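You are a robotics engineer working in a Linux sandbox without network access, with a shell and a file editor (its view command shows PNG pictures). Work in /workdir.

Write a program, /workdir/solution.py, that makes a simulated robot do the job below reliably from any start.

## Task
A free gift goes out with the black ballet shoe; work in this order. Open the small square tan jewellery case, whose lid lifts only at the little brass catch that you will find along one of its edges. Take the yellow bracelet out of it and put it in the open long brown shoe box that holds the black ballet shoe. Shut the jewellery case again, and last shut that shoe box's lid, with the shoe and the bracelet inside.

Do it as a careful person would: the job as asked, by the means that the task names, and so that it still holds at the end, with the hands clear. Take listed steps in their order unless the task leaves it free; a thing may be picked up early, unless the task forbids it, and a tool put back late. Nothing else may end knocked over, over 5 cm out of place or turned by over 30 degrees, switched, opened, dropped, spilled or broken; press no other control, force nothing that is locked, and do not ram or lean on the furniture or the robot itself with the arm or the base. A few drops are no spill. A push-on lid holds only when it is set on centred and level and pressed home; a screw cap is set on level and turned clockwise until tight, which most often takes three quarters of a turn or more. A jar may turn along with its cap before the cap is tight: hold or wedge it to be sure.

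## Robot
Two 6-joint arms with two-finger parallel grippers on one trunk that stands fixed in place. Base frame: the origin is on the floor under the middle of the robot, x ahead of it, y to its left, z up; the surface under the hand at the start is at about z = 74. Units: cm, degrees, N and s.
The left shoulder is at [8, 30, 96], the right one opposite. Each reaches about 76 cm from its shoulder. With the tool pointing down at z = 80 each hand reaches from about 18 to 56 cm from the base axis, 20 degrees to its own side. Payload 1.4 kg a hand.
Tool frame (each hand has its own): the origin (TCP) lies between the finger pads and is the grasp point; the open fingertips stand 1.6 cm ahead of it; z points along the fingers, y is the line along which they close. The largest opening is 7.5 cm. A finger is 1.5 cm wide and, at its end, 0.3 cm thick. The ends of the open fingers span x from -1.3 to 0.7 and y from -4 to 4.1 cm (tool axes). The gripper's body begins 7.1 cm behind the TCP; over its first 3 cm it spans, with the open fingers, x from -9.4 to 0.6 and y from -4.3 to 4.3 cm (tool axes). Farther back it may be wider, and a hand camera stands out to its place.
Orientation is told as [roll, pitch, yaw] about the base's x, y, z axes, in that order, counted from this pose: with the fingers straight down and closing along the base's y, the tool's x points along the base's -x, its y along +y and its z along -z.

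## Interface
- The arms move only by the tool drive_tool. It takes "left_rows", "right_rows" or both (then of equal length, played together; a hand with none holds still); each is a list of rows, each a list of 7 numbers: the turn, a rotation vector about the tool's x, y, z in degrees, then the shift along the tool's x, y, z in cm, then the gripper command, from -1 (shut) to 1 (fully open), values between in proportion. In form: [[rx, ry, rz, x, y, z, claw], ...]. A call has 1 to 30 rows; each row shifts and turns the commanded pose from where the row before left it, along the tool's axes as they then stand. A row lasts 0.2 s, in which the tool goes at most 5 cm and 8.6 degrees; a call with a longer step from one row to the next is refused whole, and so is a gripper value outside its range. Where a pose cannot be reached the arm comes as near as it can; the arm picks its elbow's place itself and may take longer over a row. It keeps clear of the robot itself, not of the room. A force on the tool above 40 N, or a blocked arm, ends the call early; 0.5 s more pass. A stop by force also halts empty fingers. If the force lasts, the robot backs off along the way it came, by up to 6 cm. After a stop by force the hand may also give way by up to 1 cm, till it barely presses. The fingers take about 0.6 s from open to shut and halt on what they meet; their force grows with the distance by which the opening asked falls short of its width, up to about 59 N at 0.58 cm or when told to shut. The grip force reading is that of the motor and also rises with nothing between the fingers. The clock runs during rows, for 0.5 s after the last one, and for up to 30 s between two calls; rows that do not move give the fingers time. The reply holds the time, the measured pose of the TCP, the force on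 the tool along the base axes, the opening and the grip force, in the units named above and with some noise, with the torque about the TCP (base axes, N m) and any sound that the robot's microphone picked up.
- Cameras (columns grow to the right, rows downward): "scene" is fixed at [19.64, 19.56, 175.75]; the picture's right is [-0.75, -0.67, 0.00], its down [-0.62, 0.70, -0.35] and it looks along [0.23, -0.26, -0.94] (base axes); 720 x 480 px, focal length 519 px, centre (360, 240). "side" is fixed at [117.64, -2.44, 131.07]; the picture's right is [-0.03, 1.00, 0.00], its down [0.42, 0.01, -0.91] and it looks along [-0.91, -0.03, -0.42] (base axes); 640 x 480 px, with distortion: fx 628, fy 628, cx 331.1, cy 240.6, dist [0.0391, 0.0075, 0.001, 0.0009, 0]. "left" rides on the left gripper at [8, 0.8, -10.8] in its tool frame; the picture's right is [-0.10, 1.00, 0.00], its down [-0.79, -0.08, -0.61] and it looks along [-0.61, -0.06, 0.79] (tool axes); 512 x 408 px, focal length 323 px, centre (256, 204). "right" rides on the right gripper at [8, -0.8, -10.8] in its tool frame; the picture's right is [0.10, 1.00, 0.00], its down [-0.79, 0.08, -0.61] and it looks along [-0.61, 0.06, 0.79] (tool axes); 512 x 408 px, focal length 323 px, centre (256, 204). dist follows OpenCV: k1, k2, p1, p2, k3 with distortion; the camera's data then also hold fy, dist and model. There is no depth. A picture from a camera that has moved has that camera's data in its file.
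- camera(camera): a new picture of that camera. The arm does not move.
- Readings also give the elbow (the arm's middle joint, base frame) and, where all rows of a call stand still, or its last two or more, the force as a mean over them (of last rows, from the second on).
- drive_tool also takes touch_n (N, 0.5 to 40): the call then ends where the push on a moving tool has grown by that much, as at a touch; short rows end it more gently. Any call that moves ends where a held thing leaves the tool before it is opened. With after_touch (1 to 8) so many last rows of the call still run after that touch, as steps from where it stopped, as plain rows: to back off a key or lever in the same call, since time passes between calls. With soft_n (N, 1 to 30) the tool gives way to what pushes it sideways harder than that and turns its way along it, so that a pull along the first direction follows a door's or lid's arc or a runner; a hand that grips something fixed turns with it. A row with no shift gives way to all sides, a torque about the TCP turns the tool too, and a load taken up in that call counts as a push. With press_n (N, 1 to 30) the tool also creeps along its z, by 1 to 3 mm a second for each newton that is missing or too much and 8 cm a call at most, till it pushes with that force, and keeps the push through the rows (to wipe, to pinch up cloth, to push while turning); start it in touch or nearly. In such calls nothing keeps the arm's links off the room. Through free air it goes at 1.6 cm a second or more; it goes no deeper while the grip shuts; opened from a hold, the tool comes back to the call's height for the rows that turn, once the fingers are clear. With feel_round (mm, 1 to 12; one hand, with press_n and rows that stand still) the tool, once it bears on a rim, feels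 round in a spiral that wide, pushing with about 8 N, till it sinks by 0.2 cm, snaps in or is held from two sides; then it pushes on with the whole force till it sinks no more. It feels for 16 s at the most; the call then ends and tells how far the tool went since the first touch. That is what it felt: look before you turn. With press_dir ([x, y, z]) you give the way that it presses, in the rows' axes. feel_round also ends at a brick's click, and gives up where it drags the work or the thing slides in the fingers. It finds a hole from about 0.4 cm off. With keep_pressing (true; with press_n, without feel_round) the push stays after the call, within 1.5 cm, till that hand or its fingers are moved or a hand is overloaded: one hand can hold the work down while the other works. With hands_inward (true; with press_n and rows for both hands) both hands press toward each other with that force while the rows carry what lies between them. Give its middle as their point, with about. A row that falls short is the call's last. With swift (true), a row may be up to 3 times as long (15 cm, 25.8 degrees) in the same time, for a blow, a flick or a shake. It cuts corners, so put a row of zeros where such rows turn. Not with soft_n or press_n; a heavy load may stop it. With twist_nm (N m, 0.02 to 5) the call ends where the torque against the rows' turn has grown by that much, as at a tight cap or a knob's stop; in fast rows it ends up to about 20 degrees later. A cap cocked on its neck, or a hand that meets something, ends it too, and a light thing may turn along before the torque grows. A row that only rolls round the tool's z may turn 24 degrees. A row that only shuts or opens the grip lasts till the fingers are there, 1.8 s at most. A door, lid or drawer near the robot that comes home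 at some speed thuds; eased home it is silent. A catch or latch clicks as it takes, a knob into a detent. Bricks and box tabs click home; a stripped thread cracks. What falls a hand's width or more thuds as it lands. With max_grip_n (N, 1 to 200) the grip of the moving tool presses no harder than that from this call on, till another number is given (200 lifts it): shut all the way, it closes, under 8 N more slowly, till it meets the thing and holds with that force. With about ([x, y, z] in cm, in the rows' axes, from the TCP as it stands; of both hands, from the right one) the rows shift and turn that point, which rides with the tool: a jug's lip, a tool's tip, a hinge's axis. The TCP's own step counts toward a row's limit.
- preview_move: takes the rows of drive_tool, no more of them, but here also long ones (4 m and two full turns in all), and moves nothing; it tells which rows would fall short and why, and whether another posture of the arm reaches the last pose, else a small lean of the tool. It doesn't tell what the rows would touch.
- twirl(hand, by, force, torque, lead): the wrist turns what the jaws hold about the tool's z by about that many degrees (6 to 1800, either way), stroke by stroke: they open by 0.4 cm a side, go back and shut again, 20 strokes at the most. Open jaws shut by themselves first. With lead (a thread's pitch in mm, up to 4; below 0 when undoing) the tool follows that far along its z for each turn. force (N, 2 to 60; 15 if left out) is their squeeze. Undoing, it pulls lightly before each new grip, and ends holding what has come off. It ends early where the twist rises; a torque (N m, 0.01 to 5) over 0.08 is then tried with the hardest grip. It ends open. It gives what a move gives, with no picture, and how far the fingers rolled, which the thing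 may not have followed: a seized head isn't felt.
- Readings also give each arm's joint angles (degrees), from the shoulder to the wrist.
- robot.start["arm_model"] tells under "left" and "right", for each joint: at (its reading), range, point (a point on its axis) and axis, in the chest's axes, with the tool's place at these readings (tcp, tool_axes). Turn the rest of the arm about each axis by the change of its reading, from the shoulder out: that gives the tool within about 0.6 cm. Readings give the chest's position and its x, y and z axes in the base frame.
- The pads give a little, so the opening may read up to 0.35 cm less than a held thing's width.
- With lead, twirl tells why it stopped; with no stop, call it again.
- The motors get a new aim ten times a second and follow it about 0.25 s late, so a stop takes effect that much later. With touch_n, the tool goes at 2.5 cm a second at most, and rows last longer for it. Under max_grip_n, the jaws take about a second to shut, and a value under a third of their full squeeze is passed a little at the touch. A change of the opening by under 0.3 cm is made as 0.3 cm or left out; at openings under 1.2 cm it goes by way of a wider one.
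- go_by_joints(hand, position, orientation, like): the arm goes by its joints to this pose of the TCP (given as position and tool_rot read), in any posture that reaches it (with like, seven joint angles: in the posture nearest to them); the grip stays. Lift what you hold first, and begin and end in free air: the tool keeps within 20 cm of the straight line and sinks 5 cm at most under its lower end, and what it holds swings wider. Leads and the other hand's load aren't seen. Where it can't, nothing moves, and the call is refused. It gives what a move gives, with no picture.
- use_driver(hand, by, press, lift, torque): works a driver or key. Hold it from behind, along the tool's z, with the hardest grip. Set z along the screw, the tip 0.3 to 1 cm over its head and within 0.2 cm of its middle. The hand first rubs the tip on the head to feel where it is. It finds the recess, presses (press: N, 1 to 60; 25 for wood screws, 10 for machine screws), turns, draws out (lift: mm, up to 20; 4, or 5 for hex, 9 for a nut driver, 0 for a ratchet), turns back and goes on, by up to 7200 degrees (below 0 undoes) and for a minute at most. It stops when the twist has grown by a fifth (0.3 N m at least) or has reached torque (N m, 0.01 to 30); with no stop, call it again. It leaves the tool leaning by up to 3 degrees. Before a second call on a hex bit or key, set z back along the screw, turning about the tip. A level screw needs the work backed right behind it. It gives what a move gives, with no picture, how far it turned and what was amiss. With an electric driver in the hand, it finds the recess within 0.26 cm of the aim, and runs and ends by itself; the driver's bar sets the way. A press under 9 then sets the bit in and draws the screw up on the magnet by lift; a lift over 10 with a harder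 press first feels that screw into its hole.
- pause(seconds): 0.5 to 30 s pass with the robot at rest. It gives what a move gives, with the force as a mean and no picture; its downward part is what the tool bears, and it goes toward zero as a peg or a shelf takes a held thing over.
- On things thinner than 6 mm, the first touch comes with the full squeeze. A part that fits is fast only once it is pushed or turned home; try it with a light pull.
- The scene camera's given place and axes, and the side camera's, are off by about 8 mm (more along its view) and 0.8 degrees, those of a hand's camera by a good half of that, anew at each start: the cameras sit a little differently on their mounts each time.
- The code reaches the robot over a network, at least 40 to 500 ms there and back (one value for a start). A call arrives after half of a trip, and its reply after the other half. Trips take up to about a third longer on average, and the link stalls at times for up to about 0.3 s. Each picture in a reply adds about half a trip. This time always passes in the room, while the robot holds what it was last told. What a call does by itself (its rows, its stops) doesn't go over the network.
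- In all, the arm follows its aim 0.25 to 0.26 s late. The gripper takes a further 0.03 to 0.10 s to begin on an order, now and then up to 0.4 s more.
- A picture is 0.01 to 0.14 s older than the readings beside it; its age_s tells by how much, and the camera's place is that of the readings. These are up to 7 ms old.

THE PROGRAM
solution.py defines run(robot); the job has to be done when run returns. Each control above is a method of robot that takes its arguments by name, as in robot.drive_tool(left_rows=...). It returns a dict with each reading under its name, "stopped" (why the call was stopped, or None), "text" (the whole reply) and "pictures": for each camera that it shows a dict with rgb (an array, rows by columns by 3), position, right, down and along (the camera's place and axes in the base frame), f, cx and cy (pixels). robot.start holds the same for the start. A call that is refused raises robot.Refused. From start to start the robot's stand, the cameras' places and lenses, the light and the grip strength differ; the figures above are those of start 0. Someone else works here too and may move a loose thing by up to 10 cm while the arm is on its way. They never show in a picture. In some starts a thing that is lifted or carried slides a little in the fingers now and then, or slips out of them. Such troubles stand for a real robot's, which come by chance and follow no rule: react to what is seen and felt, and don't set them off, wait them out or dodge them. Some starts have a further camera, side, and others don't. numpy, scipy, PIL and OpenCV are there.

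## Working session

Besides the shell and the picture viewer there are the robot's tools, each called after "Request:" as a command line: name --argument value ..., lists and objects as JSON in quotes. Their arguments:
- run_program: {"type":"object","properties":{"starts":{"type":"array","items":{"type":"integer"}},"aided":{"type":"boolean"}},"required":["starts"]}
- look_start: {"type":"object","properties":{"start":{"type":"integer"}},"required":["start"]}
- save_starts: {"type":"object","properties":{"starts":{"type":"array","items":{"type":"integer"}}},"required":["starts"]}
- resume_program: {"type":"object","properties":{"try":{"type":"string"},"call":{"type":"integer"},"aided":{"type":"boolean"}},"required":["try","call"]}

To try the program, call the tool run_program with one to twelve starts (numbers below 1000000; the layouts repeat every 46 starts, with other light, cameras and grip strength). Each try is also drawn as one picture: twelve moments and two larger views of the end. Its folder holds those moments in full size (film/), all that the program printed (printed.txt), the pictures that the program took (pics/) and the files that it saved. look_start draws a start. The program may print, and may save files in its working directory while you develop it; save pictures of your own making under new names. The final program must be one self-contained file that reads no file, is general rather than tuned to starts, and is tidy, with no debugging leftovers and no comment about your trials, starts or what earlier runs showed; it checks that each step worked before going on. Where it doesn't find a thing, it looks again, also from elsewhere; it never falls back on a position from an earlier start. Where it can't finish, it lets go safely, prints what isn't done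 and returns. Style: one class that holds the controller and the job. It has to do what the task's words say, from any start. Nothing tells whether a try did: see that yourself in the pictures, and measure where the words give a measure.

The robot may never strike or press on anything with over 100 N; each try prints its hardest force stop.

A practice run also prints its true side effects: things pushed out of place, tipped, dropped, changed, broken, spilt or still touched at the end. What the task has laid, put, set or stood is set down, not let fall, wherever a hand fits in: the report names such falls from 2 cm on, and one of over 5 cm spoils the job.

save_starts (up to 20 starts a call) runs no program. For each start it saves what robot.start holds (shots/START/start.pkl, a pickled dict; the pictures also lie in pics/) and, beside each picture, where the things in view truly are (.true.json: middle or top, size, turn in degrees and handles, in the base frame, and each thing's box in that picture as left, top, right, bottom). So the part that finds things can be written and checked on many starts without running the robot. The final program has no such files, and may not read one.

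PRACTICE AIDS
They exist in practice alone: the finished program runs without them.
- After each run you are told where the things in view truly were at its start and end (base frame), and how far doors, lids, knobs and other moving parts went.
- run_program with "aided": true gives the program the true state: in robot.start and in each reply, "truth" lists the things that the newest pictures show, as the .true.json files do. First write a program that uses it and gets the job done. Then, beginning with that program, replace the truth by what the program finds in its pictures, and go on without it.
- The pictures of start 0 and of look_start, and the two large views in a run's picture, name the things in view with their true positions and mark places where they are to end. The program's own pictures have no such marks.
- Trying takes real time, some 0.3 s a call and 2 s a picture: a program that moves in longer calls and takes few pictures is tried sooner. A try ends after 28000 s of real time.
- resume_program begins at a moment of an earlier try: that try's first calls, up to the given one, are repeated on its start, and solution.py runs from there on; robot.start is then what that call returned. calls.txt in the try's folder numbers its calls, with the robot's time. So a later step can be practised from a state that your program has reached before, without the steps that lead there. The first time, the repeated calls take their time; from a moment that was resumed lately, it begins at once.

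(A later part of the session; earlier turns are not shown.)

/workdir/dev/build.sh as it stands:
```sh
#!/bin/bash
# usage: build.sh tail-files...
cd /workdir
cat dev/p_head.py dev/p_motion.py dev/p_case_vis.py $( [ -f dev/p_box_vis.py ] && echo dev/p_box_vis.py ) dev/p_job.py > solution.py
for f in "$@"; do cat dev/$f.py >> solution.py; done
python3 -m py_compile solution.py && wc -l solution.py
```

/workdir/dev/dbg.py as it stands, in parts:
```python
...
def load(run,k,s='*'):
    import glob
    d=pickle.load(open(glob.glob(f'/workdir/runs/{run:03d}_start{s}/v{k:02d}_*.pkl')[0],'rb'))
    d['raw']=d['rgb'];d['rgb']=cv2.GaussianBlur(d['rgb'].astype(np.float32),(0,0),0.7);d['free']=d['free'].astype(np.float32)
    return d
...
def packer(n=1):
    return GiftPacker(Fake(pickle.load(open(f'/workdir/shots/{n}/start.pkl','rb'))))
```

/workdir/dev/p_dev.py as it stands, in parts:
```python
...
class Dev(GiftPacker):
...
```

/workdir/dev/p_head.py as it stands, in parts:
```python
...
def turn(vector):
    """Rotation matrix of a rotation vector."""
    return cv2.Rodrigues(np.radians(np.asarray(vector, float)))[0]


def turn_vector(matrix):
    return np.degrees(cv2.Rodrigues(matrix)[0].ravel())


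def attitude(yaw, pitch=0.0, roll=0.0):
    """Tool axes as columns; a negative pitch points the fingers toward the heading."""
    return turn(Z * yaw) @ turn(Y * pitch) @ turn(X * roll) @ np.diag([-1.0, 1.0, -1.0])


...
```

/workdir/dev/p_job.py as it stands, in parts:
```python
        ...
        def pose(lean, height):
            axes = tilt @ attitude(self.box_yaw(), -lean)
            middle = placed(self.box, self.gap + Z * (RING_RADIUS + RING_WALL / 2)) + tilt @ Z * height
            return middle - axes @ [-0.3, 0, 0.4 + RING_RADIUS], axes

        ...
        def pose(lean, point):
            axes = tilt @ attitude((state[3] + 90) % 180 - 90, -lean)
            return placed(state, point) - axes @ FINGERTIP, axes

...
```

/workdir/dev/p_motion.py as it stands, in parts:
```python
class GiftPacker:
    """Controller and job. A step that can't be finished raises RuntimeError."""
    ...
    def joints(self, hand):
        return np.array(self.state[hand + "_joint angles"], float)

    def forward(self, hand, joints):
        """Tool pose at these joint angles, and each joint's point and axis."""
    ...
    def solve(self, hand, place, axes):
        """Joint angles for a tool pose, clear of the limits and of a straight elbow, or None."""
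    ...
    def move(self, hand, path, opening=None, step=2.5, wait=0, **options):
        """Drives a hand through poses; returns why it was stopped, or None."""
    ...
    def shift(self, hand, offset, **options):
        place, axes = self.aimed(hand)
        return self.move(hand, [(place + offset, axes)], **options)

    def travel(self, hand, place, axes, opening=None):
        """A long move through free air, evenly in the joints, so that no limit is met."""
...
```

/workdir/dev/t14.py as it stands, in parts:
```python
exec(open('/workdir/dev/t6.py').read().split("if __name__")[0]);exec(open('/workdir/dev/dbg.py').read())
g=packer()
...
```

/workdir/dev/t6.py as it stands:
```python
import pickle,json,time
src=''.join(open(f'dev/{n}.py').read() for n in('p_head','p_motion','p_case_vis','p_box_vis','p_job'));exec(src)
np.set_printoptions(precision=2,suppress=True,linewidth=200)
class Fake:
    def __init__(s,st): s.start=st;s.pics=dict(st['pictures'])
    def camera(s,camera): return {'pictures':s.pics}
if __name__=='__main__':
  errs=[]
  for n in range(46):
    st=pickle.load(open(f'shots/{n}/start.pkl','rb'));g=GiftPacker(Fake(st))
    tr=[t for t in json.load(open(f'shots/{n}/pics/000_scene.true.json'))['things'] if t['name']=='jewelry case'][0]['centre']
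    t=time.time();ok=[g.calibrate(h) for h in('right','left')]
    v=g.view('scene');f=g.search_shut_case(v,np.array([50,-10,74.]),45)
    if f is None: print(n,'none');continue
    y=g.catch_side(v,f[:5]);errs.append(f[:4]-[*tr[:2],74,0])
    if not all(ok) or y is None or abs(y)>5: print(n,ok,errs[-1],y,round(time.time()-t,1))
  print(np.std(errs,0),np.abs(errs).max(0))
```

View /workdir/dev/m1.png

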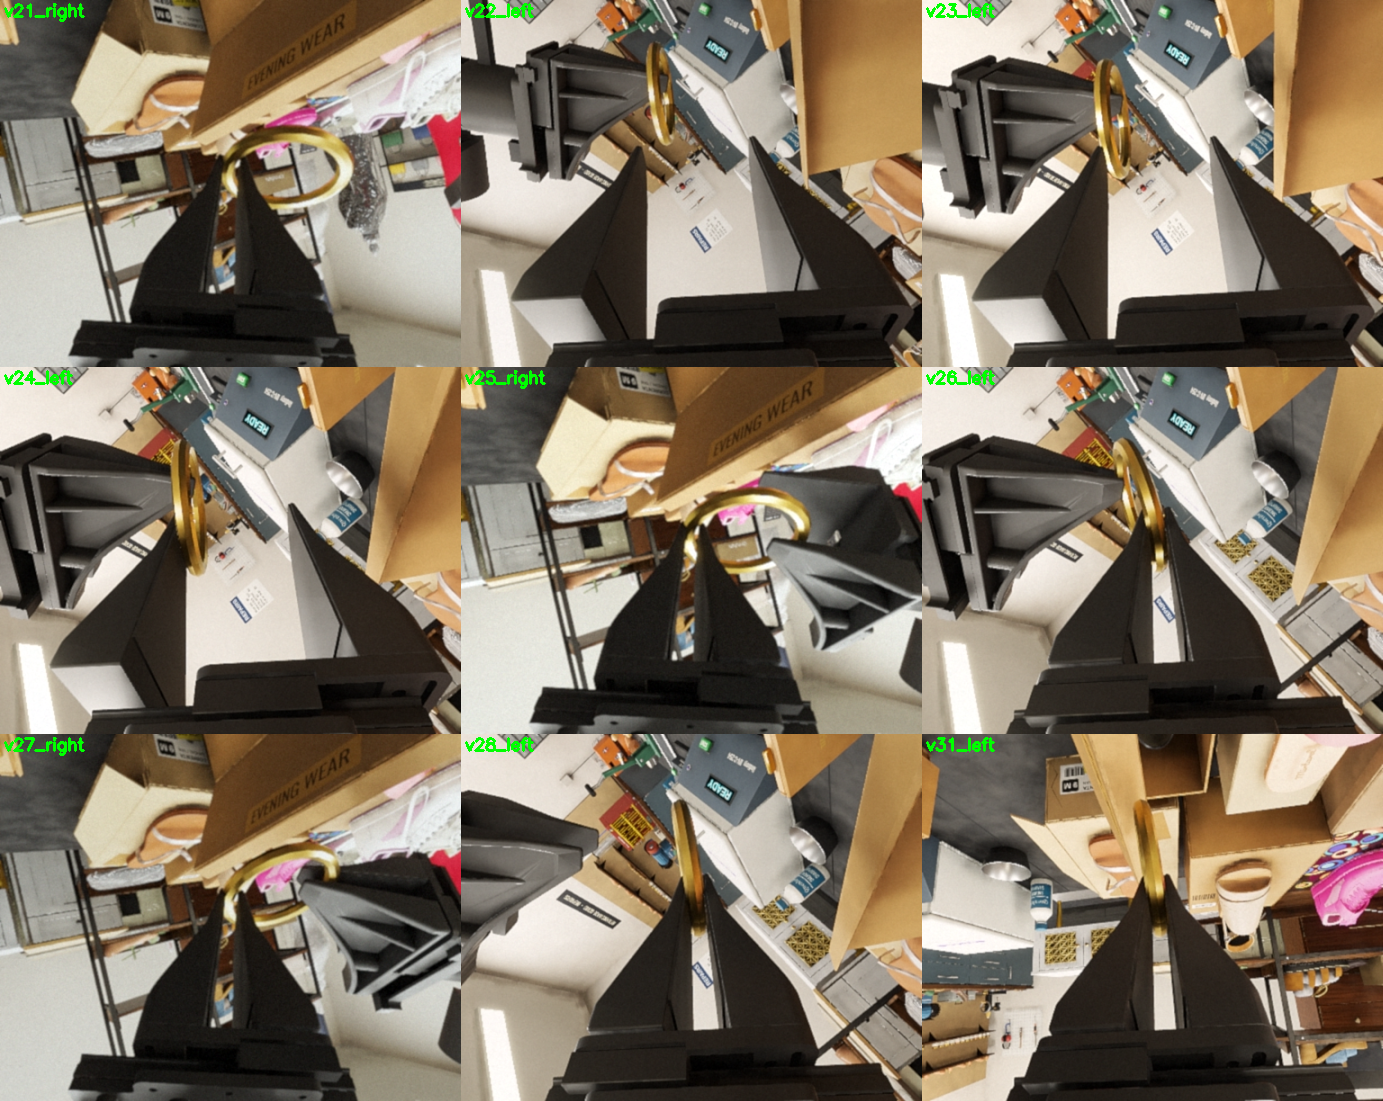

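```bash
cd /workdir; cat > dev/e4.py <<'E'


def run(robot):
    g = Dev(robot)
    g.verbose = False
    log = []
    rng = np.random.default_rng(1)
    for hand, base, axes in (("right", np.array([50., -22, 86]), attitude(-45, -20)), ("left", np.array([50., 12, 104]), attitude(-6, -25))):
        if hand == "left":
            g.shift(hand, Z * 14)
        g.travel(hand, base, axes)
        def rec(tag):
            log.append(dict(hand=hand, tag=tag, q=g.joints(hand), aim=g.aim[hand], pose=g.pose(hand), F=g.state[hand + "_ft_force"], T=g.state[hand + "_wrist_torque"]))
        rec("start")
        for d in (Z, X, Y):
            for sgn, n in ((1, 6), (-1, 8), (1, 5)):
                for _ in range(n):
                    GiftPacker.move(g, hand, [(g.aim[hand][0] + d * sgn * 0.5, axes)]); rec("step")
        for k in range(30):
            GiftPacker.move(g, hand, [(base + rng.uniform(-3, 3, 3) + Z * 2, turn(rng.uniform(-8, 8, 3)) @ axes)], step=[0.5, 2.5][k % 2]); rec("rand")
    pickle.dump((log, robot.start["arm_model"], robot.start["chest position"]), open("fr.pkl", "wb"))
E
dev/build.sh p_dev e4
```

```text
993 solution.py
```

Request:
run_program --starts '[0,1,2,3,5,6]' --aided true

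```text
start 0: the program ran to its end; ended at 215 s after 177 calls; force stops 0; side effects: none; picture: runs/010_start0/film.png
truly, at the start (base frame, cm): jewelry case lid middle [53.0, -25.1, 78.0], turned to -0.0 degrees (shut 0.0, open 100.0); long shoe box top [46.9, 11.2, 74.3], turned -96.0 degrees; long shoe box lid middle [46.0, 1.4, 90.6], turned to 120.0 degrees (shut 0.0, open 150.0); slide sandal middle [49.9, 25.4, 87.5], turned -91.0 degrees; jewelry case middle [53.0, -25.0, 75.4], turned 0.0 degrees; narrow shoe box lid middle [52.3, 25.6, 84.2], turned to -0.0 degrees (shut 0.0, open 150.0); narrow shoe box middle [52.3, 24.9, 79.1], turned -93.0 degrees; sneaker middle [54.3, 39.9, 92.8], turned -87.0 degrees; long shoe box middle [46.1, 11.3, 79.1], turned -96.0 degrees; ballet shoe middle [46.9, 10.9, 77.4], turned -90.0 degrees; small carton lid middle [55.8, 43.2, 86.8], turned to -0.0 degrees (shut 0.0, open 150.0); small carton middle [55.8, 44.0, 80.3], turned -89.0 degrees; UV shoe sanitizer start key middle [69.4, -52.0, 79.6], slid to -0.0 (shut 0.0, open 0.5); ballet shoe middle [62.0, 52.6, 90.9], turned -88.0 degrees
truly, at the end (base frame, cm): jewelry case lid middle [53.0, -25.1, 78.0], turned to -0.0 degrees (shut 0.0, open 100.0); long shoe box top [46.9, 11.2, 74.3], turned -96.0 degrees; long shoe box lid middle [46.0, 1.4, 90.6], turned to 120.0 degrees (shut 0.0, open 150.0); jewelry case middle [53.0, -25.0, 75.4], turned 0.0 degrees; slide sandal middle [49.9, 25.4, 87.5], turned -91.0 degrees; narrow shoe box lid middle [52.3, 25.6, 84.2], turned to -0.0 degrees (shut 0.0, open 150.0); long shoe box middle [46.1, 11.3, 79.1], turned -96.0 degrees; ballet shoe middle [46.9, 10.9, 77.4], turned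 -90.0 degrees; narrow shoe box middle [52.3, 24.9, 79.1], turned -93.0 degrees; sneaker middle [54.3, 39.9, 92.8], turned -87.0 degrees; small carton lid middle [55.8, 43.2, 86.8], turned to -0.0 degrees (shut 0.0, open 150.0); worn shoe box lid middle [78.0, 0.2, 84.2], turned to -0.0 degrees (shut 0.0, open 150.0); UV shoe sanitizer start key middle [69.4, -52.0, 79.6], slid to -0.0 (shut 0.0, open 0.5); jewelled sandal middle [79.2, 2.5, 86.7], turned -96.0 degrees; wash dish middle [85.0, -27.0, 76.3], turned -90.0 degrees; worn shoe box middle [78.8, 2.4, 79.1], turned -96.0 degrees
truly, parts that move: jewelry case lid turns from 0 (shut) to 100 (open) degrees: -0 at the start, -0 to -0 on the way, -0 at the end; long shoe box lid turns from 0 (shut) to 150 (open) degrees: 120 at the start, 120 to 120 on the way, 120 at the end; narrow shoe box lid turns from 0 (shut) to 150 (open) degrees: -0 at the start, -0 to -0 on the way, -0 at the end; small carton lid turns from 0 (shut) to 150 (open) degrees: -0 at the start, -0 to -0 on the way, -0 at the end; UV shoe sanitizer start key slides from 0 (shut) to 5 (open) mm: -0 at the start, -0 to -0 on the way, -0 at the end; worn shoe box lid turns from 0 (shut) to 150 (open) degrees: -0 at the start, -0 to -0 on the way, -0 at the end

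start 1: the program ran to its end; ended at 186 s after 177 calls; force stops 0; side effects: none; picture: runs/010_start1/film.png
truly, at the start (base frame, cm): jewelry case lid middle [48.0, -20.1, 78.0], turned to -0.0 degrees (shut 0.0, open 100.0); long shoe box top [41.9, 16.2, 74.3], turned -96.0 degrees; long shoe box lid middle [41.0, 6.4, 90.6], turned to 120.0 degrees (shut 0.0, open 150.0); slide sandal middle [44.9, 30.4, 87.5], turned -91.0 degrees; narrow shoe box lid middle [47.3, 30.6, 84.2], turned to -0.0 degrees (shut 0.0, open 150.0); jewelry case middle [48.0, -20.0, 75.4], turned 0.0 degrees; narrow shoe box middle [47.3, 29.9, 79.1], turned -93.0 degrees; long shoe box middle [41.1, 16.3, 79.1], turned -96.0 degrees; ballet shoe middle [41.9, 15.9, 77.4], turned -90.0 degrees; sneaker middle [49.3, 44.9, 92.8], turned -87.0 degrees; small carton lid middle [50.8, 48.2, 86.8], turned to -0.0 degrees (shut 0.0, open 150.0); small carton middle [50.8, 49.0, 80.3], turned -89.0 degrees; ballet shoe middle [57.0, 57.6, 90.9], turned -88.0 degrees; UV shoe sanitizer middle [83.2, -41.0, 81.7], turned -90.0 degrees; wash dish middle [80.0, -22.0, 76.3], turned -90.0 degrees
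truly, at the end (base frame, cm): jewelry case lid middle [48.0, -20.1, 78.0], turned to -0.0 degrees (shut 0.0, open 100.0); long shoe box top [41.9, 16.2, 74.3], turned -96.0 degrees; long shoe box lid middle [41.0, 6.4, 90.6], turned to 120.0 degrees (shut 0.0, open 150.0); jewelry case middle [48.0, -20.0, 75.4], turned 0.0 degrees; slide sandal middle [44.9, 30.4, 87.5], turned -91.0 degrees; narrow shoe box lid middle [47.3, 30.6, 84.2], turned to -0.0 degrees (shut 0.0, open 150.0); long shoe box middle [41.1, 16.3, 79.1], turned -96.0 degrees; ballet shoe middle [41.9, 15.9, 77.4], turned -90.0 degrees; UV shoe sanitizer start key middle [64.4, -47.0, 79.6], slid to -0.0 (shut 0.0, open 0.5); jewelled sandal middle [74.2, 7.5, 86.7], turned -96.0 degrees; narrow shoe box middle [47.3, 29.9, 79.1], turned -93.0 degrees; wash dish middle [80.0, -22.0, 76.3], turned -90.0 degrees; worn shoe box lid middle [73.0, 5.2, 84.2], turned to -0.0 degrees (shut 0.0, open 150.0); UV shoe sanitizer middle [83.2, -41.0, 81.7], turned -90.0 degrees; sneaker middle [49.3, 44.9, 92.8], turned -87.0 degrees; worn shoe box middle [73.8, 7.4, 79.1], turned -96.0 degrees
truly, parts that move: jewelry case lid turns from 0 (shut) to 100 (open) degrees: -0 at the start, -0 to -0 on the way, -0 at the end; long shoe box lid turns from 0 (shut) to 150 (open) degrees: 120 at the start, 120 to 120 on the way, 120 at the end; narrow shoe box lid turns from 0 (shut) to 150 (open) degrees: -0 at the start, -0 to -0 on the way, -0 at the end; small carton lid turns from 0 (shut) to 150 (open) degrees: -0 at the start, -0 to -0 on the way, -0 at the end; worn shoe box lid turns from 0 (shut) to 150 (open) degrees: -0 at the start, -0 to -0 on the way, -0 at the end; UV shoe sanitizer start key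 slides from 0 (shut) to 5 (open) mm: -0 at the start, -0 to -0 on the way, -0 at the end

start 2: the program ran to its end; ended at 216 s after 177 calls; force stops 0; side effects: none; picture: runs/010_start2/film.png
truly, at the start (base frame, cm): jewelry case lid middle [53.0, -15.1, 78.0], turned to -0.0 degrees (shut 0.0, open 100.0); long shoe box top [46.9, 21.2, 74.3], turned -96.0 degrees; long shoe box lid middle [46.0, 11.4, 90.6], turned to 120.0 degrees (shut 0.0, open 150.0); slide sandal middle [49.9, 35.4, 87.5], turned -91.0 degrees; narrow shoe box lid middle [52.3, 35.6, 84.2], turned to -0.0 degrees (shut 0.0, open 150.0); long shoe box middle [46.1, 21.3, 79.1], turned -96.0 degrees; ballet shoe middle [46.9, 20.9, 77.4], turned -90.0 degrees; narrow shoe box middle [52.3, 34.9, 79.1], turned -93.0 degrees; jewelry case middle [53.0, -15.0, 75.4], turned 0.0 degrees; sneaker middle [54.3, 49.9, 92.8], turned -87.0 degrees; small carton lid middle [55.8, 53.2, 86.8], turned to -0.0 degrees (shut 0.0, open 150.0); small carton middle [55.8, 54.0, 80.3], turned -89.0 degrees; UV shoe sanitizer start key middle [69.4, -42.0, 79.6], slid to -0.0 (shut 0.0, open 0.5); jewelled sandal middle [79.2, 12.5, 86.7], turned -96.0 degrees; worn shoe box lid middle [78.0, 10.2, 84.2], turned to -0.0 degrees (shut 0.0, open 150.0); worn shoe box middle [78.8, 12.4, 79.1], turned -96.0 degrees
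truly, at the end (base frame, cm): jewelry case lid middle [53.0, -15.1, 78.0], turned to -0.0 degrees (shut 0.0, open 100.0); long shoe box top [46.9, 21.2, 74.3], turned -96.0 degrees; long shoe box lid middle [46.0, 11.4, 90.6], turned to 120.0 degrees (shut 0.0, open 150.0); jewelry case middle [53.0, -15.0, 75.4], turned 0.0 degrees; long shoe box middle [46.1, 21.3, 79.1], turned -96.0 degrees; UV shoe sanitizer start key middle [69.4, -42.0, 79.6], slid to -0.0 (shut 0.0, open 0.5); ballet shoe middle [46.9, 20.9, 77.4], turned -90.0 degrees; slide sandal middle [49.9, 35.4, 87.5], turned -91.0 degrees; narrow shoe box lid middle [52.3, 35.6, 84.2], turned to -0.0 degrees (shut 0.0, open 150.0); narrow shoe box middle [52.3, 34.9, 79.1], turned -93.0 degrees; jewelled sandal middle [79.2, 12.5, 86.7], turned -96.0 degrees; worn shoe box lid middle [78.0, 10.2, 84.2], turned to -0.0 degrees (shut 0.0, open 150.0); wash dish middle [85.0, -17.0, 76.3], turned -90.0 degrees; UV shoe sanitizer middle [88.2, -36.0, 81.7], turned -90.0 degrees; worn shoe box middle [78.8, 12.4, 79.1], turned -96.0 degrees; sneaker middle [54.3, 49.9, 92.8], turned -87.0 degrees
truly, parts that move: jewelry case lid turns from 0 (shut) to 100 (open) degrees: -0 at the start, -0 to -0 on the way, -0 at the end; long shoe box lid turns from 0 (shut) to 150 (open) degrees: 120 at the start, 120 to 120 on the way, 120 at the end; narrow shoe box lid turns from 0 (shut) to 150 (open) degrees: -0 at the start, -0 to -0 on the way, -0 at the end; small carton lid turns from 0 (shut) to 150 (open) degrees: -0 at the start, -0 to -0 on the way, -0 at the end; UV shoe sanitizer start key slides from 0 (shut) to 5 (open) mm: -0 at the start, -0 to -0 on the way, -0 at the end; worn shoe box lid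 turns from 0 (shut) to 150 (open) degrees: -0 at the start, -0 to -0 on the way, -0 at the end; UV shoe sanitizer lid turns from 0 (shut) to 105 (open) degrees: -0 at the start, -0 to -0 on the way, -0 at the end

start 3: the program ran to its end; ended at 236 s after 177 calls; force stops 0; side effects: none; picture: runs/010_start3/film.png
truly, at the start (base frame, cm): jewelry case lid middle [53.0, -20.1, 78.0], turned to -0.0 degrees (shut 0.0, open 100.0); long shoe box top [46.9, 16.2, 74.3], turned -96.0 degrees; long shoe box lid middle [46.0, 6.4, 90.6], turned to 120.0 degrees (shut 0.0, open 150.0); slide sandal middle [49.9, 30.4, 87.5], turned -91.0 degrees; narrow shoe box lid middle [52.3, 30.6, 84.2], turned to -0.0 degrees (shut 0.0, open 150.0); narrow shoe box middle [52.3, 29.9, 79.1], turned -93.0 degrees; long shoe box middle [46.1, 16.3, 79.1], turned -96.0 degrees; ballet shoe middle [46.9, 15.9, 77.4], turned -90.0 degrees; jewelry case middle [53.0, -20.0, 75.4], turned 0.0 degrees; sneaker middle [54.3, 44.9, 92.8], turned -87.0 degrees; small carton lid middle [55.8, 48.2, 86.8], turned to -0.0 degrees (shut 0.0, open 150.0); small carton middle [55.8, 49.0, 80.3], turned -89.0 degrees; jewelled sandal middle [79.2, 7.5, 86.7], turned -96.0 degrees
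truly, at the end (base frame, cm): jewelry case lid middle [53.0, -20.1, 78.0], turned to -0.0 degrees (shut 0.0, open 100.0); long shoe box top [46.9, 16.2, 74.3], turned -96.0 degrees; long shoe box lid middle [46.0, 6.4, 90.6], turned to 120.0 degrees (shut 0.0, open 150.0); jewelry case middle [53.0, -20.0, 75.4], turned 0.0 degrees; slide sandal middle [49.9, 30.4, 87.5], turned -91.0 degrees; long shoe box middle [46.1, 16.3, 79.1], turned -96.0 degrees; narrow shoe box lid middle [52.3, 30.6, 84.2], turned to -0.0 degrees (shut 0.0, open 150.0); ballet shoe middle [46.9, 15.9, 77.4], turned -90.0 degrees; narrow shoe box middle [52.3, 29.9, 79.1], turned -93.0 degrees; UV shoe sanitizer start key middle [69.4, -47.0, 79.6], slid to -0.0 (shut 0.0, open 0.5); jewelled sandal middle [79.2, 7.5, 86.7], turned -96.0 degrees; worn shoe box lid middle [78.0, 5.2, 84.2], turned to -0.0 degrees (shut 0.0, open 150.0); wash dish middle [85.0, -22.0, 76.3], turned -90.0 degrees; sneaker middle [54.3, 44.9, 92.8], turned -87.0 degrees; UV shoe sanitizer middle [88.2, -41.0, 81.7], turned -90.0 degrees; small carton lid middle [55.8, 48.2, 86.8], turned to -0.0 degrees (shut 0.0, open 150.0)
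truly, parts that move: jewelry case lid turns from 0 (shut) to 100 (open) degrees: -0 at the start, -0 to -0 on the way, -0 at the end; long shoe box lid turns from 0 (shut) to 150 (open) degrees: 120 at the start, 120 to 120 on the way, 120 at the end; narrow shoe box lid turns from 0 (shut) to 150 (open) degrees: -0 at the start, -0 to -0 on the way, -0 at the end; small carton lid turns from 0 (shut) to 150 (open) degrees: -0 at the start, -0 to -0 on the way, -0 at the end; worn shoe box lid turns from 0 (shut) to 150 (open) degrees: -0 at the start, -0 to -0 on the way, -0 at the end; UV shoe sanitizer start key slides from 0 (shut) to 5 (open) mm: -0 at the start, -0 to -0 on the way, -0 at the end

start 5: the program ran to its end; ended at 208 s after 177 calls; force stops 0; side effects: none; picture: runs/010_start5/film.png
truly, at the start (base frame, cm): jewelry case lid middle [48.0, -20.1, 78.0], turned to -0.0 degrees (shut 0.0, open 100.0); long shoe box top [41.9, 16.2, 74.3], turned -96.0 degrees; long shoe box lid middle [41.0, 6.4, 90.6], turned to 120.0 degrees (shut 0.0, open 150.0); slide sandal middle [44.9, 30.4, 87.5], turned -91.0 degrees; narrow shoe box lid middle [47.3, 30.6, 84.2], turned to -0.0 degrees (shut 0.0, open 150.0); jewelry case middle [48.0, -20.0, 75.4], turned 0.0 degrees; narrow shoe box middle [47.3, 29.9, 79.1], turned -93.0 degrees; long shoe box middle [41.1, 16.3, 79.1], turned -96.0 degrees; ballet shoe middle [41.9, 15.9, 77.4], turned -90.0 degrees; sneaker middle [49.3, 44.9, 92.8], turned -87.0 degrees; small carton lid middle [50.8, 48.2, 86.8], turned to -0.0 degrees (shut 0.0, open 150.0); small carton middle [50.8, 49.0, 80.3], turned -89.0 degrees; UV shoe sanitizer start key middle [64.4, -47.0,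 79.6], slid to -0.0 (shut 0.0, open 0.5); UV shoe sanitizer middle [83.2, -41.0, 81.7], turned -90.0 degrees; wash dish middle [80.0, -22.0, 76.3], turned -90.0 degrees
truly, at the end (base frame, cm): jewelry case lid middle [48.0, -20.1, 78.0], turned to -0.0 degrees (shut 0.0, open 100.0); long shoe box top [41.9, 16.2, 74.3], turned -96.0 degrees; long shoe box lid middle [41.0, 6.4, 90.6], turned to 120.0 degrees (shut 0.0, open 150.0); jewelry case middle [48.0, -20.0, 75.4], turned 0.0 degrees; slide sandal middle [44.9, 30.4, 87.5], turned -91.0 degrees; narrow shoe box lid middle [47.3, 30.6, 84.2], turned to -0.0 degrees (shut 0.0, open 150.0); long shoe box middle [41.1, 16.3, 79.1], turned -96.0 degrees; ballet shoe middle [41.9, 15.9, 77.4], turned -90.0 degrees; UV shoe sanitizer start key middle [64.4, -47.0, 79.6], slid to -0.0 (shut 0.0, open 0.5); jewelled sandal middle [74.2, 7.5, 86.7], turned -96.0 degrees; narrow shoe box middle [47.3, 29.9, 79.1], turned -93.0 degrees; wash dish middle [80.0, -22.0, 76.3], turned -90.0 degrees; worn shoe box lid middle [73.0, 5.2, 84.2], turned to -0.0 degrees (shut 0.0, open 150.0); sneaker middle [49.3, 44.9, 92.8], turned -87.0 degrees; UV shoe sanitizer middle [83.2, -41.0, 81.7], turned -90.0 degrees; worn shoe box middle [73.8, 7.4, 79.1], turned -96.0 degrees
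truly, parts that move: jewelry case lid turns from 0 (shut) to 100 (open) degrees: -0 at the start, -0 to -0 on the way, -0 at the end; long shoe box lid turns from 0 (shut) to 150 (open) degrees: 120 at the start, 120 to 120 on the way, 120 at the end; narrow shoe box lid turns from 0 (shut) to 150 (open) degrees: -0 at the start, -0 to -0 on the way, -0 at the end; small carton lid turns from 0 (shut) to 150 (open) degrees: -0 at the start, -0 to -0 on the way, -0 at the end; UV shoe sanitizer start key slides from 0 (shut) to 5 (open) mm: -0 at the start, -0 to -0 on the way, -0 at the end; worn shoe box lid turns from 0 (shut) to 150 (open) degrees: -0 at the start, -0 to -0 on the way, -0 at the end

start 6: the program ran to its end; ended at 188 s after 177 calls; force stops 0; side effects: none; picture: runs/010_start6/film.png
truly, at the start (base frame, cm): jewelry case lid middle [53.0, -15.1, 78.0], turned to -0.0 degrees (shut 0.0, open 100.0); long shoe box top [46.9, 21.2, 74.3], turned -96.0 degrees; long shoe box lid middle [46.0, 11.4, 90.6], turned to 120.0 degrees (shut 0.0, open 150.0); slide sandal middle [49.9, 35.4, 87.5], turned -91.0 degrees; narrow shoe box lid middle [52.3, 35.6, 84.2], turned to -0.0 degrees (shut 0.0, open 150.0); long shoe box middle [46.1, 21.3, 79.1], turned -96.0 degrees; ballet shoe middle [46.9, 20.9, 77.4], turned -90.0 degrees; narrow shoe box middle [52.3, 34.9, 79.1], turned -93.0 degrees; jewelry case middle [53.0, -15.0, 75.4], turned 0.0 degrees; sneaker middle [54.3, 49.9, 92.8], turned -87.0 degrees; small carton lid middle [55.8, 53.2, 86.8], turned to -0.0 degrees (shut 0.0, open 150.0); small carton middle [55.8, 54.0, 80.3], turned -89.0 degrees; UV shoe sanitizer start key middle [69.4, -42.0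, 79.6], slid to -0.0 (shut 0.0, open 0.5); ballet shoe middle [62.0, 62.6, 90.9], turned -88.0 degrees; jewelled sandal middle [79.2, 12.5, 86.7], turned -96.0 degrees; worn shoe box lid middle [78.0, 10.2, 84.2], turned to -0.0 degrees (shut 0.0, open 150.0)
truly, at the end (base frame, cm): jewelry case lid middle [53.0, -15.1, 78.0], turned to -0.0 degrees (shut 0.0, open 100.0); long shoe box top [46.9, 21.2, 74.3], turned -96.0 degrees; long shoe box lid middle [46.0, 11.4, 90.6], turned to 120.0 degrees (shut 0.0, open 150.0); jewelry case middle [53.0, -15.0, 75.4], turned 0.0 degrees; long shoe box middle [46.1, 21.3, 79.1], turned -96.0 degrees; UV shoe sanitizer start key middle [69.4, -42.0, 79.6], slid to -0.0 (shut 0.0, open 0.5); ballet shoe middle [46.9, 20.9, 77.4], turned -90.0 degrees; slide sandal middle [49.9, 35.4, 87.5], turned -91.0 degrees; narrow shoe box lid middle [52.3, 35.6, 84.2], turned to -0.0 degrees (shut 0.0, open 150.0); narrow shoe box middle [52.3, 34.9, 79.1], turned -93.0 degrees; jewelled sandal middle [79.2, 12.5, 86.7], turned -96.0 degrees; worn shoe box lid middle [78.0, 10.2, 84.2], turned to -0.0 degrees (shut 0.0, open 150.0); wash dish middle [85.0, -17.0, 76.3], turned -90.0 degrees; UV shoe sanitizer middle [88.2, -36.0, 81.7], turned -90.0 degrees; worn shoe box middle [78.8, 12.4, 79.1], turned -96.0 degrees; sneaker middle [54.3, 49.9, 92.8], turned -87.0 degrees
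truly, parts that move: jewelry case lid turns from 0 (shut) to 100 (open) degrees: -0 at the start, -0 to -0 on the way, -0 at the end; long shoe box lid turns from 0 (shut) to 150 (open) degrees: 120 at the start, 120 to 120 on the way, 120 at the end; narrow shoe box lid turns from 0 (shut) to 150 (open) degrees: -0 at the start, -0 to -0 on the way, -0 at the end; small carton lid turns from 0 (shut) to 150 (open) degrees: -0 at the start, -0 to -0 on the way, -0 at the end; UV shoe sanitizer start key slides from 0 (shut) to 5 (open) mm: -0 at the start, -0 to -0 on the way, -0 at the end; worn shoe box lid turns from 0 (shut) to 150 (open) degrees: -0 at the start, -0 to -0 on the way, -0 at the end
```

```bash
cd /workdir; cat > dev/t15.py <<'E'
exec(open('/workdir/dev/t6.py').read().split("if __name__")[0]);exec(open('/workdir/dev/dbg.py').read())
import matplotlib; matplotlib.use('Agg'); import matplotlib.pyplot as plt
fig,ax=plt.subplots(4,6,figsize=(18,10))
for r,(s,hand) in enumerate([(0,'right'),(0,'left'),(3,'right'),(3,'left')]):
    log,model,chest=pickle.load(open(f'runs/010_start{s}/fr.pkl','rb'))
    g=packer(s);g.model=model;g.chest=np.array(chest)
    L=[l for l in log if l['hand']==hand]
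    Q=[];E=[]
    for l in L:
        tip,tool,pts,lines=g.forward(hand,l['q'])
        J=np.c_[np.cross(lines,tip-pts),lines].T[:,[0,1,3,4,5,6]]
        e=np.r_[l['aim'][0]-l['pose'][0],np.radians(turn_vector(l['aim'][1]@l['pose'][1].T))]
        E.append(np.degrees(np.linalg.solve(J,e)));Q.append(l['q'][[0,1,3,4,5,6]])
    Q=np.array(Q);E=np.array(E);dq=np.diff(Q,axis=0)
    for j in range(6):
        ax[r,j].scatter(dq[:57,j],E[1:58,j],s=8);ax[r,j].scatter(dq[57:,j].clip(-3,3),E[58:,j],s=8);ax[r,j].grid();ax[r,j].set_title(f'{s} {hand} j{j}')
plt.tight_layout();plt.savefig('dev/m1.png',dpi=80)
print(model['right']['range'])
E
python3 dev/t15.py
```

```text
Traceback (most recent call last):
  File "/workdir/dev/t15.py", line 2, in <module>
    import matplotlib; matplotlib.use('Agg'); import matplotlib.pyplot as plt
    ^^^^^^^^^^^^^^^^^
ModuleNotFoundError: No module named 'matplotlib'
```

View /workdir/dev/m1.png

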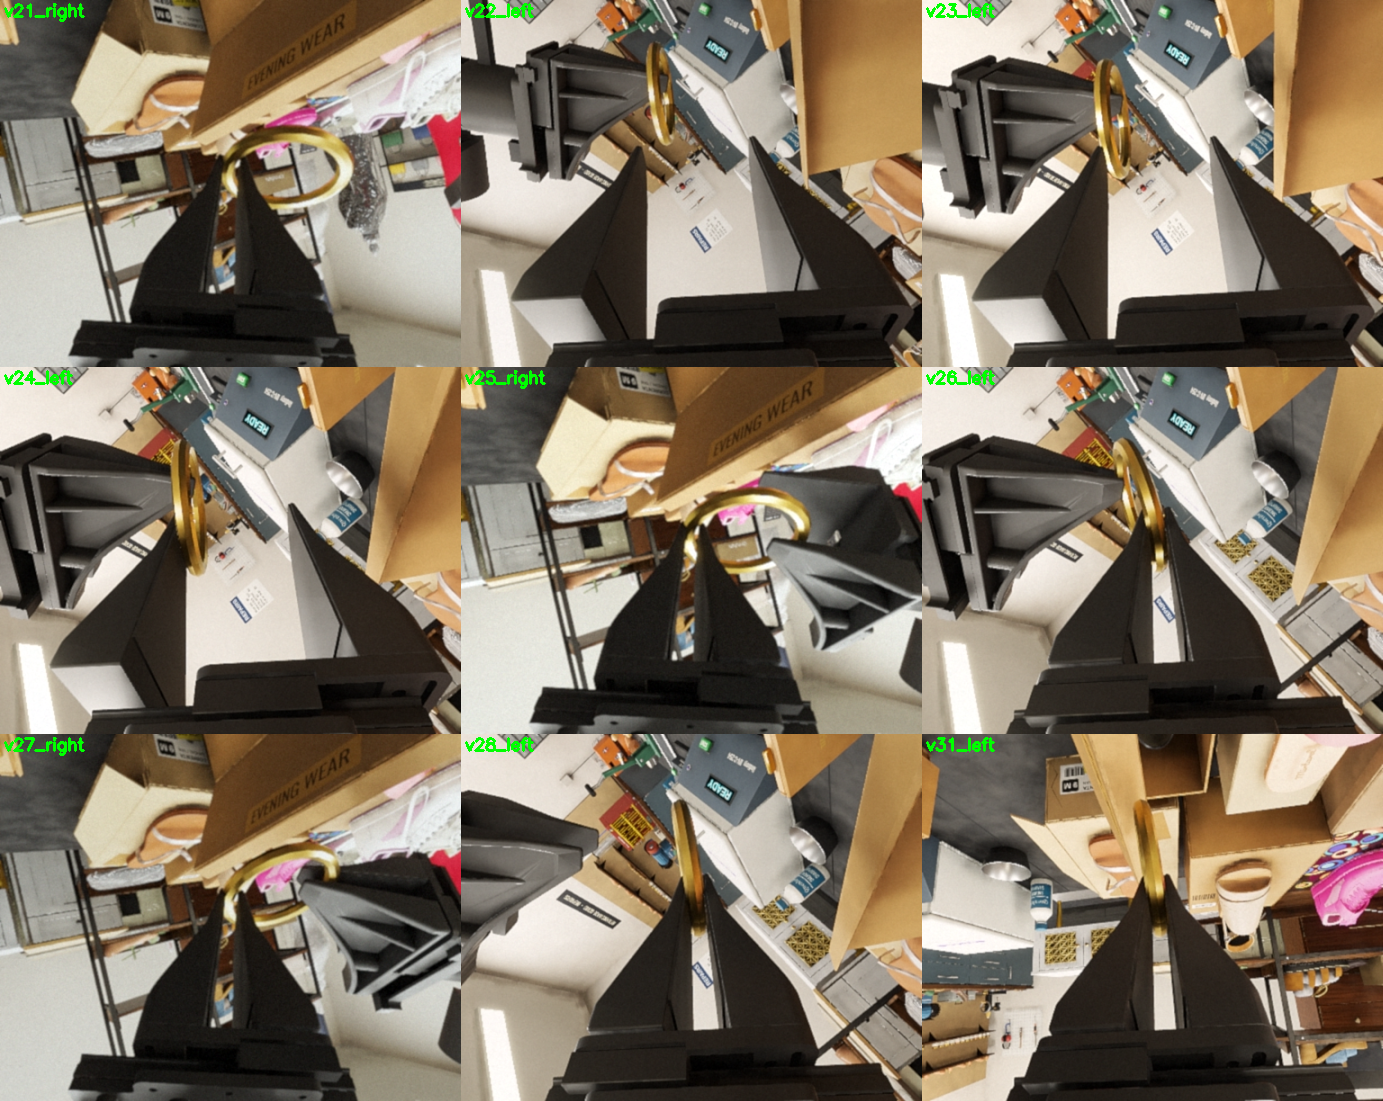

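```bash
cd /workdir; cat > dev/t15.py <<'E'
exec(open('/workdir/dev/t6.py').read().split("if __name__")[0]);exec(open('/workdir/dev/dbg.py').read())
def data(s,hand):
    log,model,chest=pickle.load(open(f'runs/010_start{s}/fr.pkl','rb'))
    g=packer(s);g.model=model;g.chest=np.array(chest)
    L=[l for l in log if l['hand']==hand]
    Q=[];E=[]
    for l in L:
        tip,tool,pts,lines=g.forward(hand,l['q'])
        J=np.c_[np.cross(lines,tip-pts),lines].T[:,[0,1,3,4,5,6]]
        e=np.r_[l['aim'][0]-l['pose'][0],np.radians(turn_vector(l['aim'][1]@l['pose'][1].T))]
        E.append(np.degrees(np.linalg.solve(J,e)));Q.append(l['q'][[0,1,3,4,5,6]])
    return np.array(Q),np.array(E),L
if __name__=='__main__':
  Q,E,L=data(0,'right');dq=np.diff(Q,axis=0)
  for i in range(24): print(dq[i].round(1),E[i+1],L[i+1]['aim'][0]-L[i+1]['pose'][0])
  for s in (0,1,2,3,5,6):
    for hand in('right','left'):
        Q,E,L=data(s,hand);dq=np.diff(Q,axis=0);E=E[1:]
        out=[]
        for j in range(6):
            p,m=E[dq[:,j]>0.25,j],E[dq[:,j]<-0.25,j]
            out.append(f'{np.median(p):5.2f}/{np.median(m):5.2f}({p.std():.2f},{m.std():.2f})')
        print(s,hand[0],*out)
E
python3 dev/t15.py
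```

```text
[ 0.1  0.1 -0.6  0.6  0.   0. ] [ 0.23  0.3  -0.55  0.53  0.44  0.58] [0.04 0.08 0.02]
[ 0.  -0.1 -0.6  0.8  0.   0.1] [ 0.25  0.02 -0.72  0.69  0.49  0.51] [0.1  0.09 0.3 ]
[ 0.1  0.1 -1.   1.2  0.   0. ] [ 0.27 -0.23 -0.44  0.57  0.54  0.6 ] [0.05 0.09 0.37]
[-0.1 -0.1 -0.5  0.9  0.   0. ] [ 0.23 -0.45 -0.71  0.61  0.48  0.53] [0.2  0.1  0.65]
[ 0.   0.  -1.1  1.2  0.   0. ] [ 0.3  -0.7  -0.35  0.35  0.5   0.47] [0.14 0.14 0.68]
[ 0.1 -0.1 -0.5  0.9  0.   0.1] [ 0.2  -0.74 -0.82  0.66  0.48  0.51] [0.26 0.09 0.92]
[ 0.   0.   0.  -0.5  0.   0. ] [ 0.2  -0.52 -0.02  0.09  0.43  0.44] [0.06 0.06 0.4 ]
[ 0.   0.   0.7 -1.   0.   0. ] [ 0.24 -0.36  0.24 -0.02  0.51  0.47] [-0.04  0.05  0.17]
[ 0.   0.   0.6 -0.8  0.   0. ] [ 0.18 -0.09  0.33 -0.26  0.48  0.44] [-0.02  0.01 -0.07]
[ 0.   0.   1.  -1.1  0.   0. ] [ 0.18  0.14  0.06 -0.1   0.44  0.38] [ 0.01  0.03 -0.12]
[ 0.   0.   1.  -1.2  0.   0. ] [ 0.19  0.47 -0.21  0.22  0.45  0.5 ] [-0.03  0.03 -0.25]
[ 0.   0.1  0.3 -0.8  0.   0. ] [ 0.17  0.75  0.11 -0.07  0.41  0.38] [-0.13  0.   -0.6 ]
[ 0.   0.2  0.9 -1.2  0.   0. ] [ 0.14  0.8  -0.05  0.12  0.46  0.37] [-0.13 -0.04 -0.57]
[ 0.1  0.4  0.4 -0.7  0.   0. ] [ 0.08  0.66  0.22 -0.11  0.39  0.29] [-0.16 -0.08 -0.58]
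[-0.1  0.   0.   0.3  0.   0. ] [ 0.13  0.32 -0.42  0.53  0.42  0.34] [-0.03 -0.01 -0.06]
[ 0.   0.  -0.2  1.   0.   0. ] [ 0.17  0.13 -0.99  0.63  0.46  0.47] [0.27 0.07 0.34]
[ 0.   0.  -0.6  0.8  0.   0. ] [ 0.15 -0.26 -0.95  0.75  0.42  0.39] [0.26 0.06 0.61]
[ 0.   0.  -0.6  0.9  0.   0. ] [ 0.16 -0.57 -1.04  0.81  0.43  0.4 ] [0.33 0.08 0.88]
[ 0.  -0.1 -1.   1.2  0.   0. ] [ 0.16 -0.75 -0.75  0.55  0.46  0.37] [0.3  0.07 0.89]
[-0.1  0.1 -1.8  0.7  0.   0. ] [ 0.18  0.3  -0.84  0.6   0.42  0.28] [0.14 0.06 0.15]
[ 0.   0.6 -2.2  0.9  0.   0. ] [-0.02  0.95 -0.68  0.44  0.35  0.08] [ 0.05 -0.11 -0.41]
[-0.1  1.4 -2.   0.6  0.   0. ] [-0.03  0.72 -0.66  0.5   0.38  0.03] [ 0.04 -0.13 -0.25]
[-0.1  1.  -1.8  0.8  0.  -0.1] [-0.06  0.95 -0.9   0.61  0.33 -0.06] [ 0.07 -0.14 -0.33]
[-0.1  1.3 -2.3  1.   0.   0. ] [-0.09  0.85 -0.69  0.41  0.26 -0.11] [ 0.06 -0.15 -0.35]
0 r  0.22/-0.12(0.07,0.09)  0.84/-0.73(0.17,0.18)  0.14/-0.72(0.24,0.32)  0.54/-0.07(0.26,0.21)  0.46/-0.34(0.16,0.17)  0.37/-0.26(0.13,0.15)
0 l  0.21/ 0.00(0.26,0.10)  0.21/-0.29(0.50,5.82)  0.57/ 0.00(11.34,0.78) -0.24/-1.35(0.90,4.42)  0.02/ 0.00(0.26,0.25)  0.01/-0.26(0.15,0.23)
1 r  0.18/-0.17(0.08,0.13)  0.83/-0.77(0.29,0.23)  0.34/-0.60(0.27,0.41)  0.29/-0.37(0.24,0.24)  0.46/-0.37(0.18,0.15)  0.21/-0.27(0.14,0.13)
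1 l  0.18/-0.03(0.28,0.11)  1.55/ 0.07(97.09,1.97)  0.12/-0.26(6.24,193.28)  0.43/-0.09(104.27,3.67)  0.46/-0.00(0.33,0.29)  0.16/-0.33(0.49,0.29)
2 r  0.18/-0.22(0.12,0.16)  0.61/-0.76(0.29,0.28)  0.54/-0.23(0.38,0.46) -0.02/-0.61(0.29,0.28)  0.21/-0.32(0.17,0.14)  0.34/-0.31(0.16,0.15)
2 l  0.31/-0.06(0.31,0.20)  2.08/ 0.50(47.75,2.06) -0.86/-2.13(4.65,91.28)  1.37/ 0.38(17.68,2.73)  0.40/-0.08(0.33,0.35)  0.64/-0.03(0.48,0.23)
3 r  0.20/-0.08(0.11,0.12)  0.56/-0.94(0.22,0.28)  0.54/-0.39(0.36,0.37)  0.11/-0.48(0.26,0.30)  0.36/-0.26(0.15,0.17)  0.27/-0.39(0.12,0.17)
3 l -0.16/-0.66(0.43,0.35)  2.92/ 2.43(14.37,3.15) -4.68/-2.89(6.14,27.76)  1.82/ 1.95(6.12,3.35)  0.00/ 0.00(0.46,0.44) -0.05/-0.71(0.62,0.49)
5 r  0.12/-0.24(0.07,0.09)  0.73/-0.75(0.18,0.17)  0.36/-0.52(0.24,0.24)  0.28/-0.40(0.19,0.20)  0.38/-0.34(0.22,0.13)  0.21/-0.35(0.17,0.16)
5 l  0.41/ 0.02(0.28,0.12)  0.55/-0.74(23.17,2.76)  0.76/-0.07(6.18,45.49)  0.14/-0.34(24.15,3.58)  0.58/-0.01(0.43,0.34)  0.70/ 0.01(0.55,0.31)
6 r  0.20/-0.22(0.11,0.10)  0.92/-0.81(0.21,0.20)  0.21/-0.85(0.31,0.37)  0.51/-0.16(0.27,0.26)  0.32/-0.23(0.17,0.16)  0.25/-0.32(0.14,0.16)
6 l  0.01/-0.44(0.38,0.28)  3.26/ 2.35(466.70,3.30) -0.74/-4.54(5.64,912.34)  3.08/ 0.08(477.17,3.06)  0.21/-0.16(0.36,0.32) -0.03/-0.32(0.57,0.38)
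```

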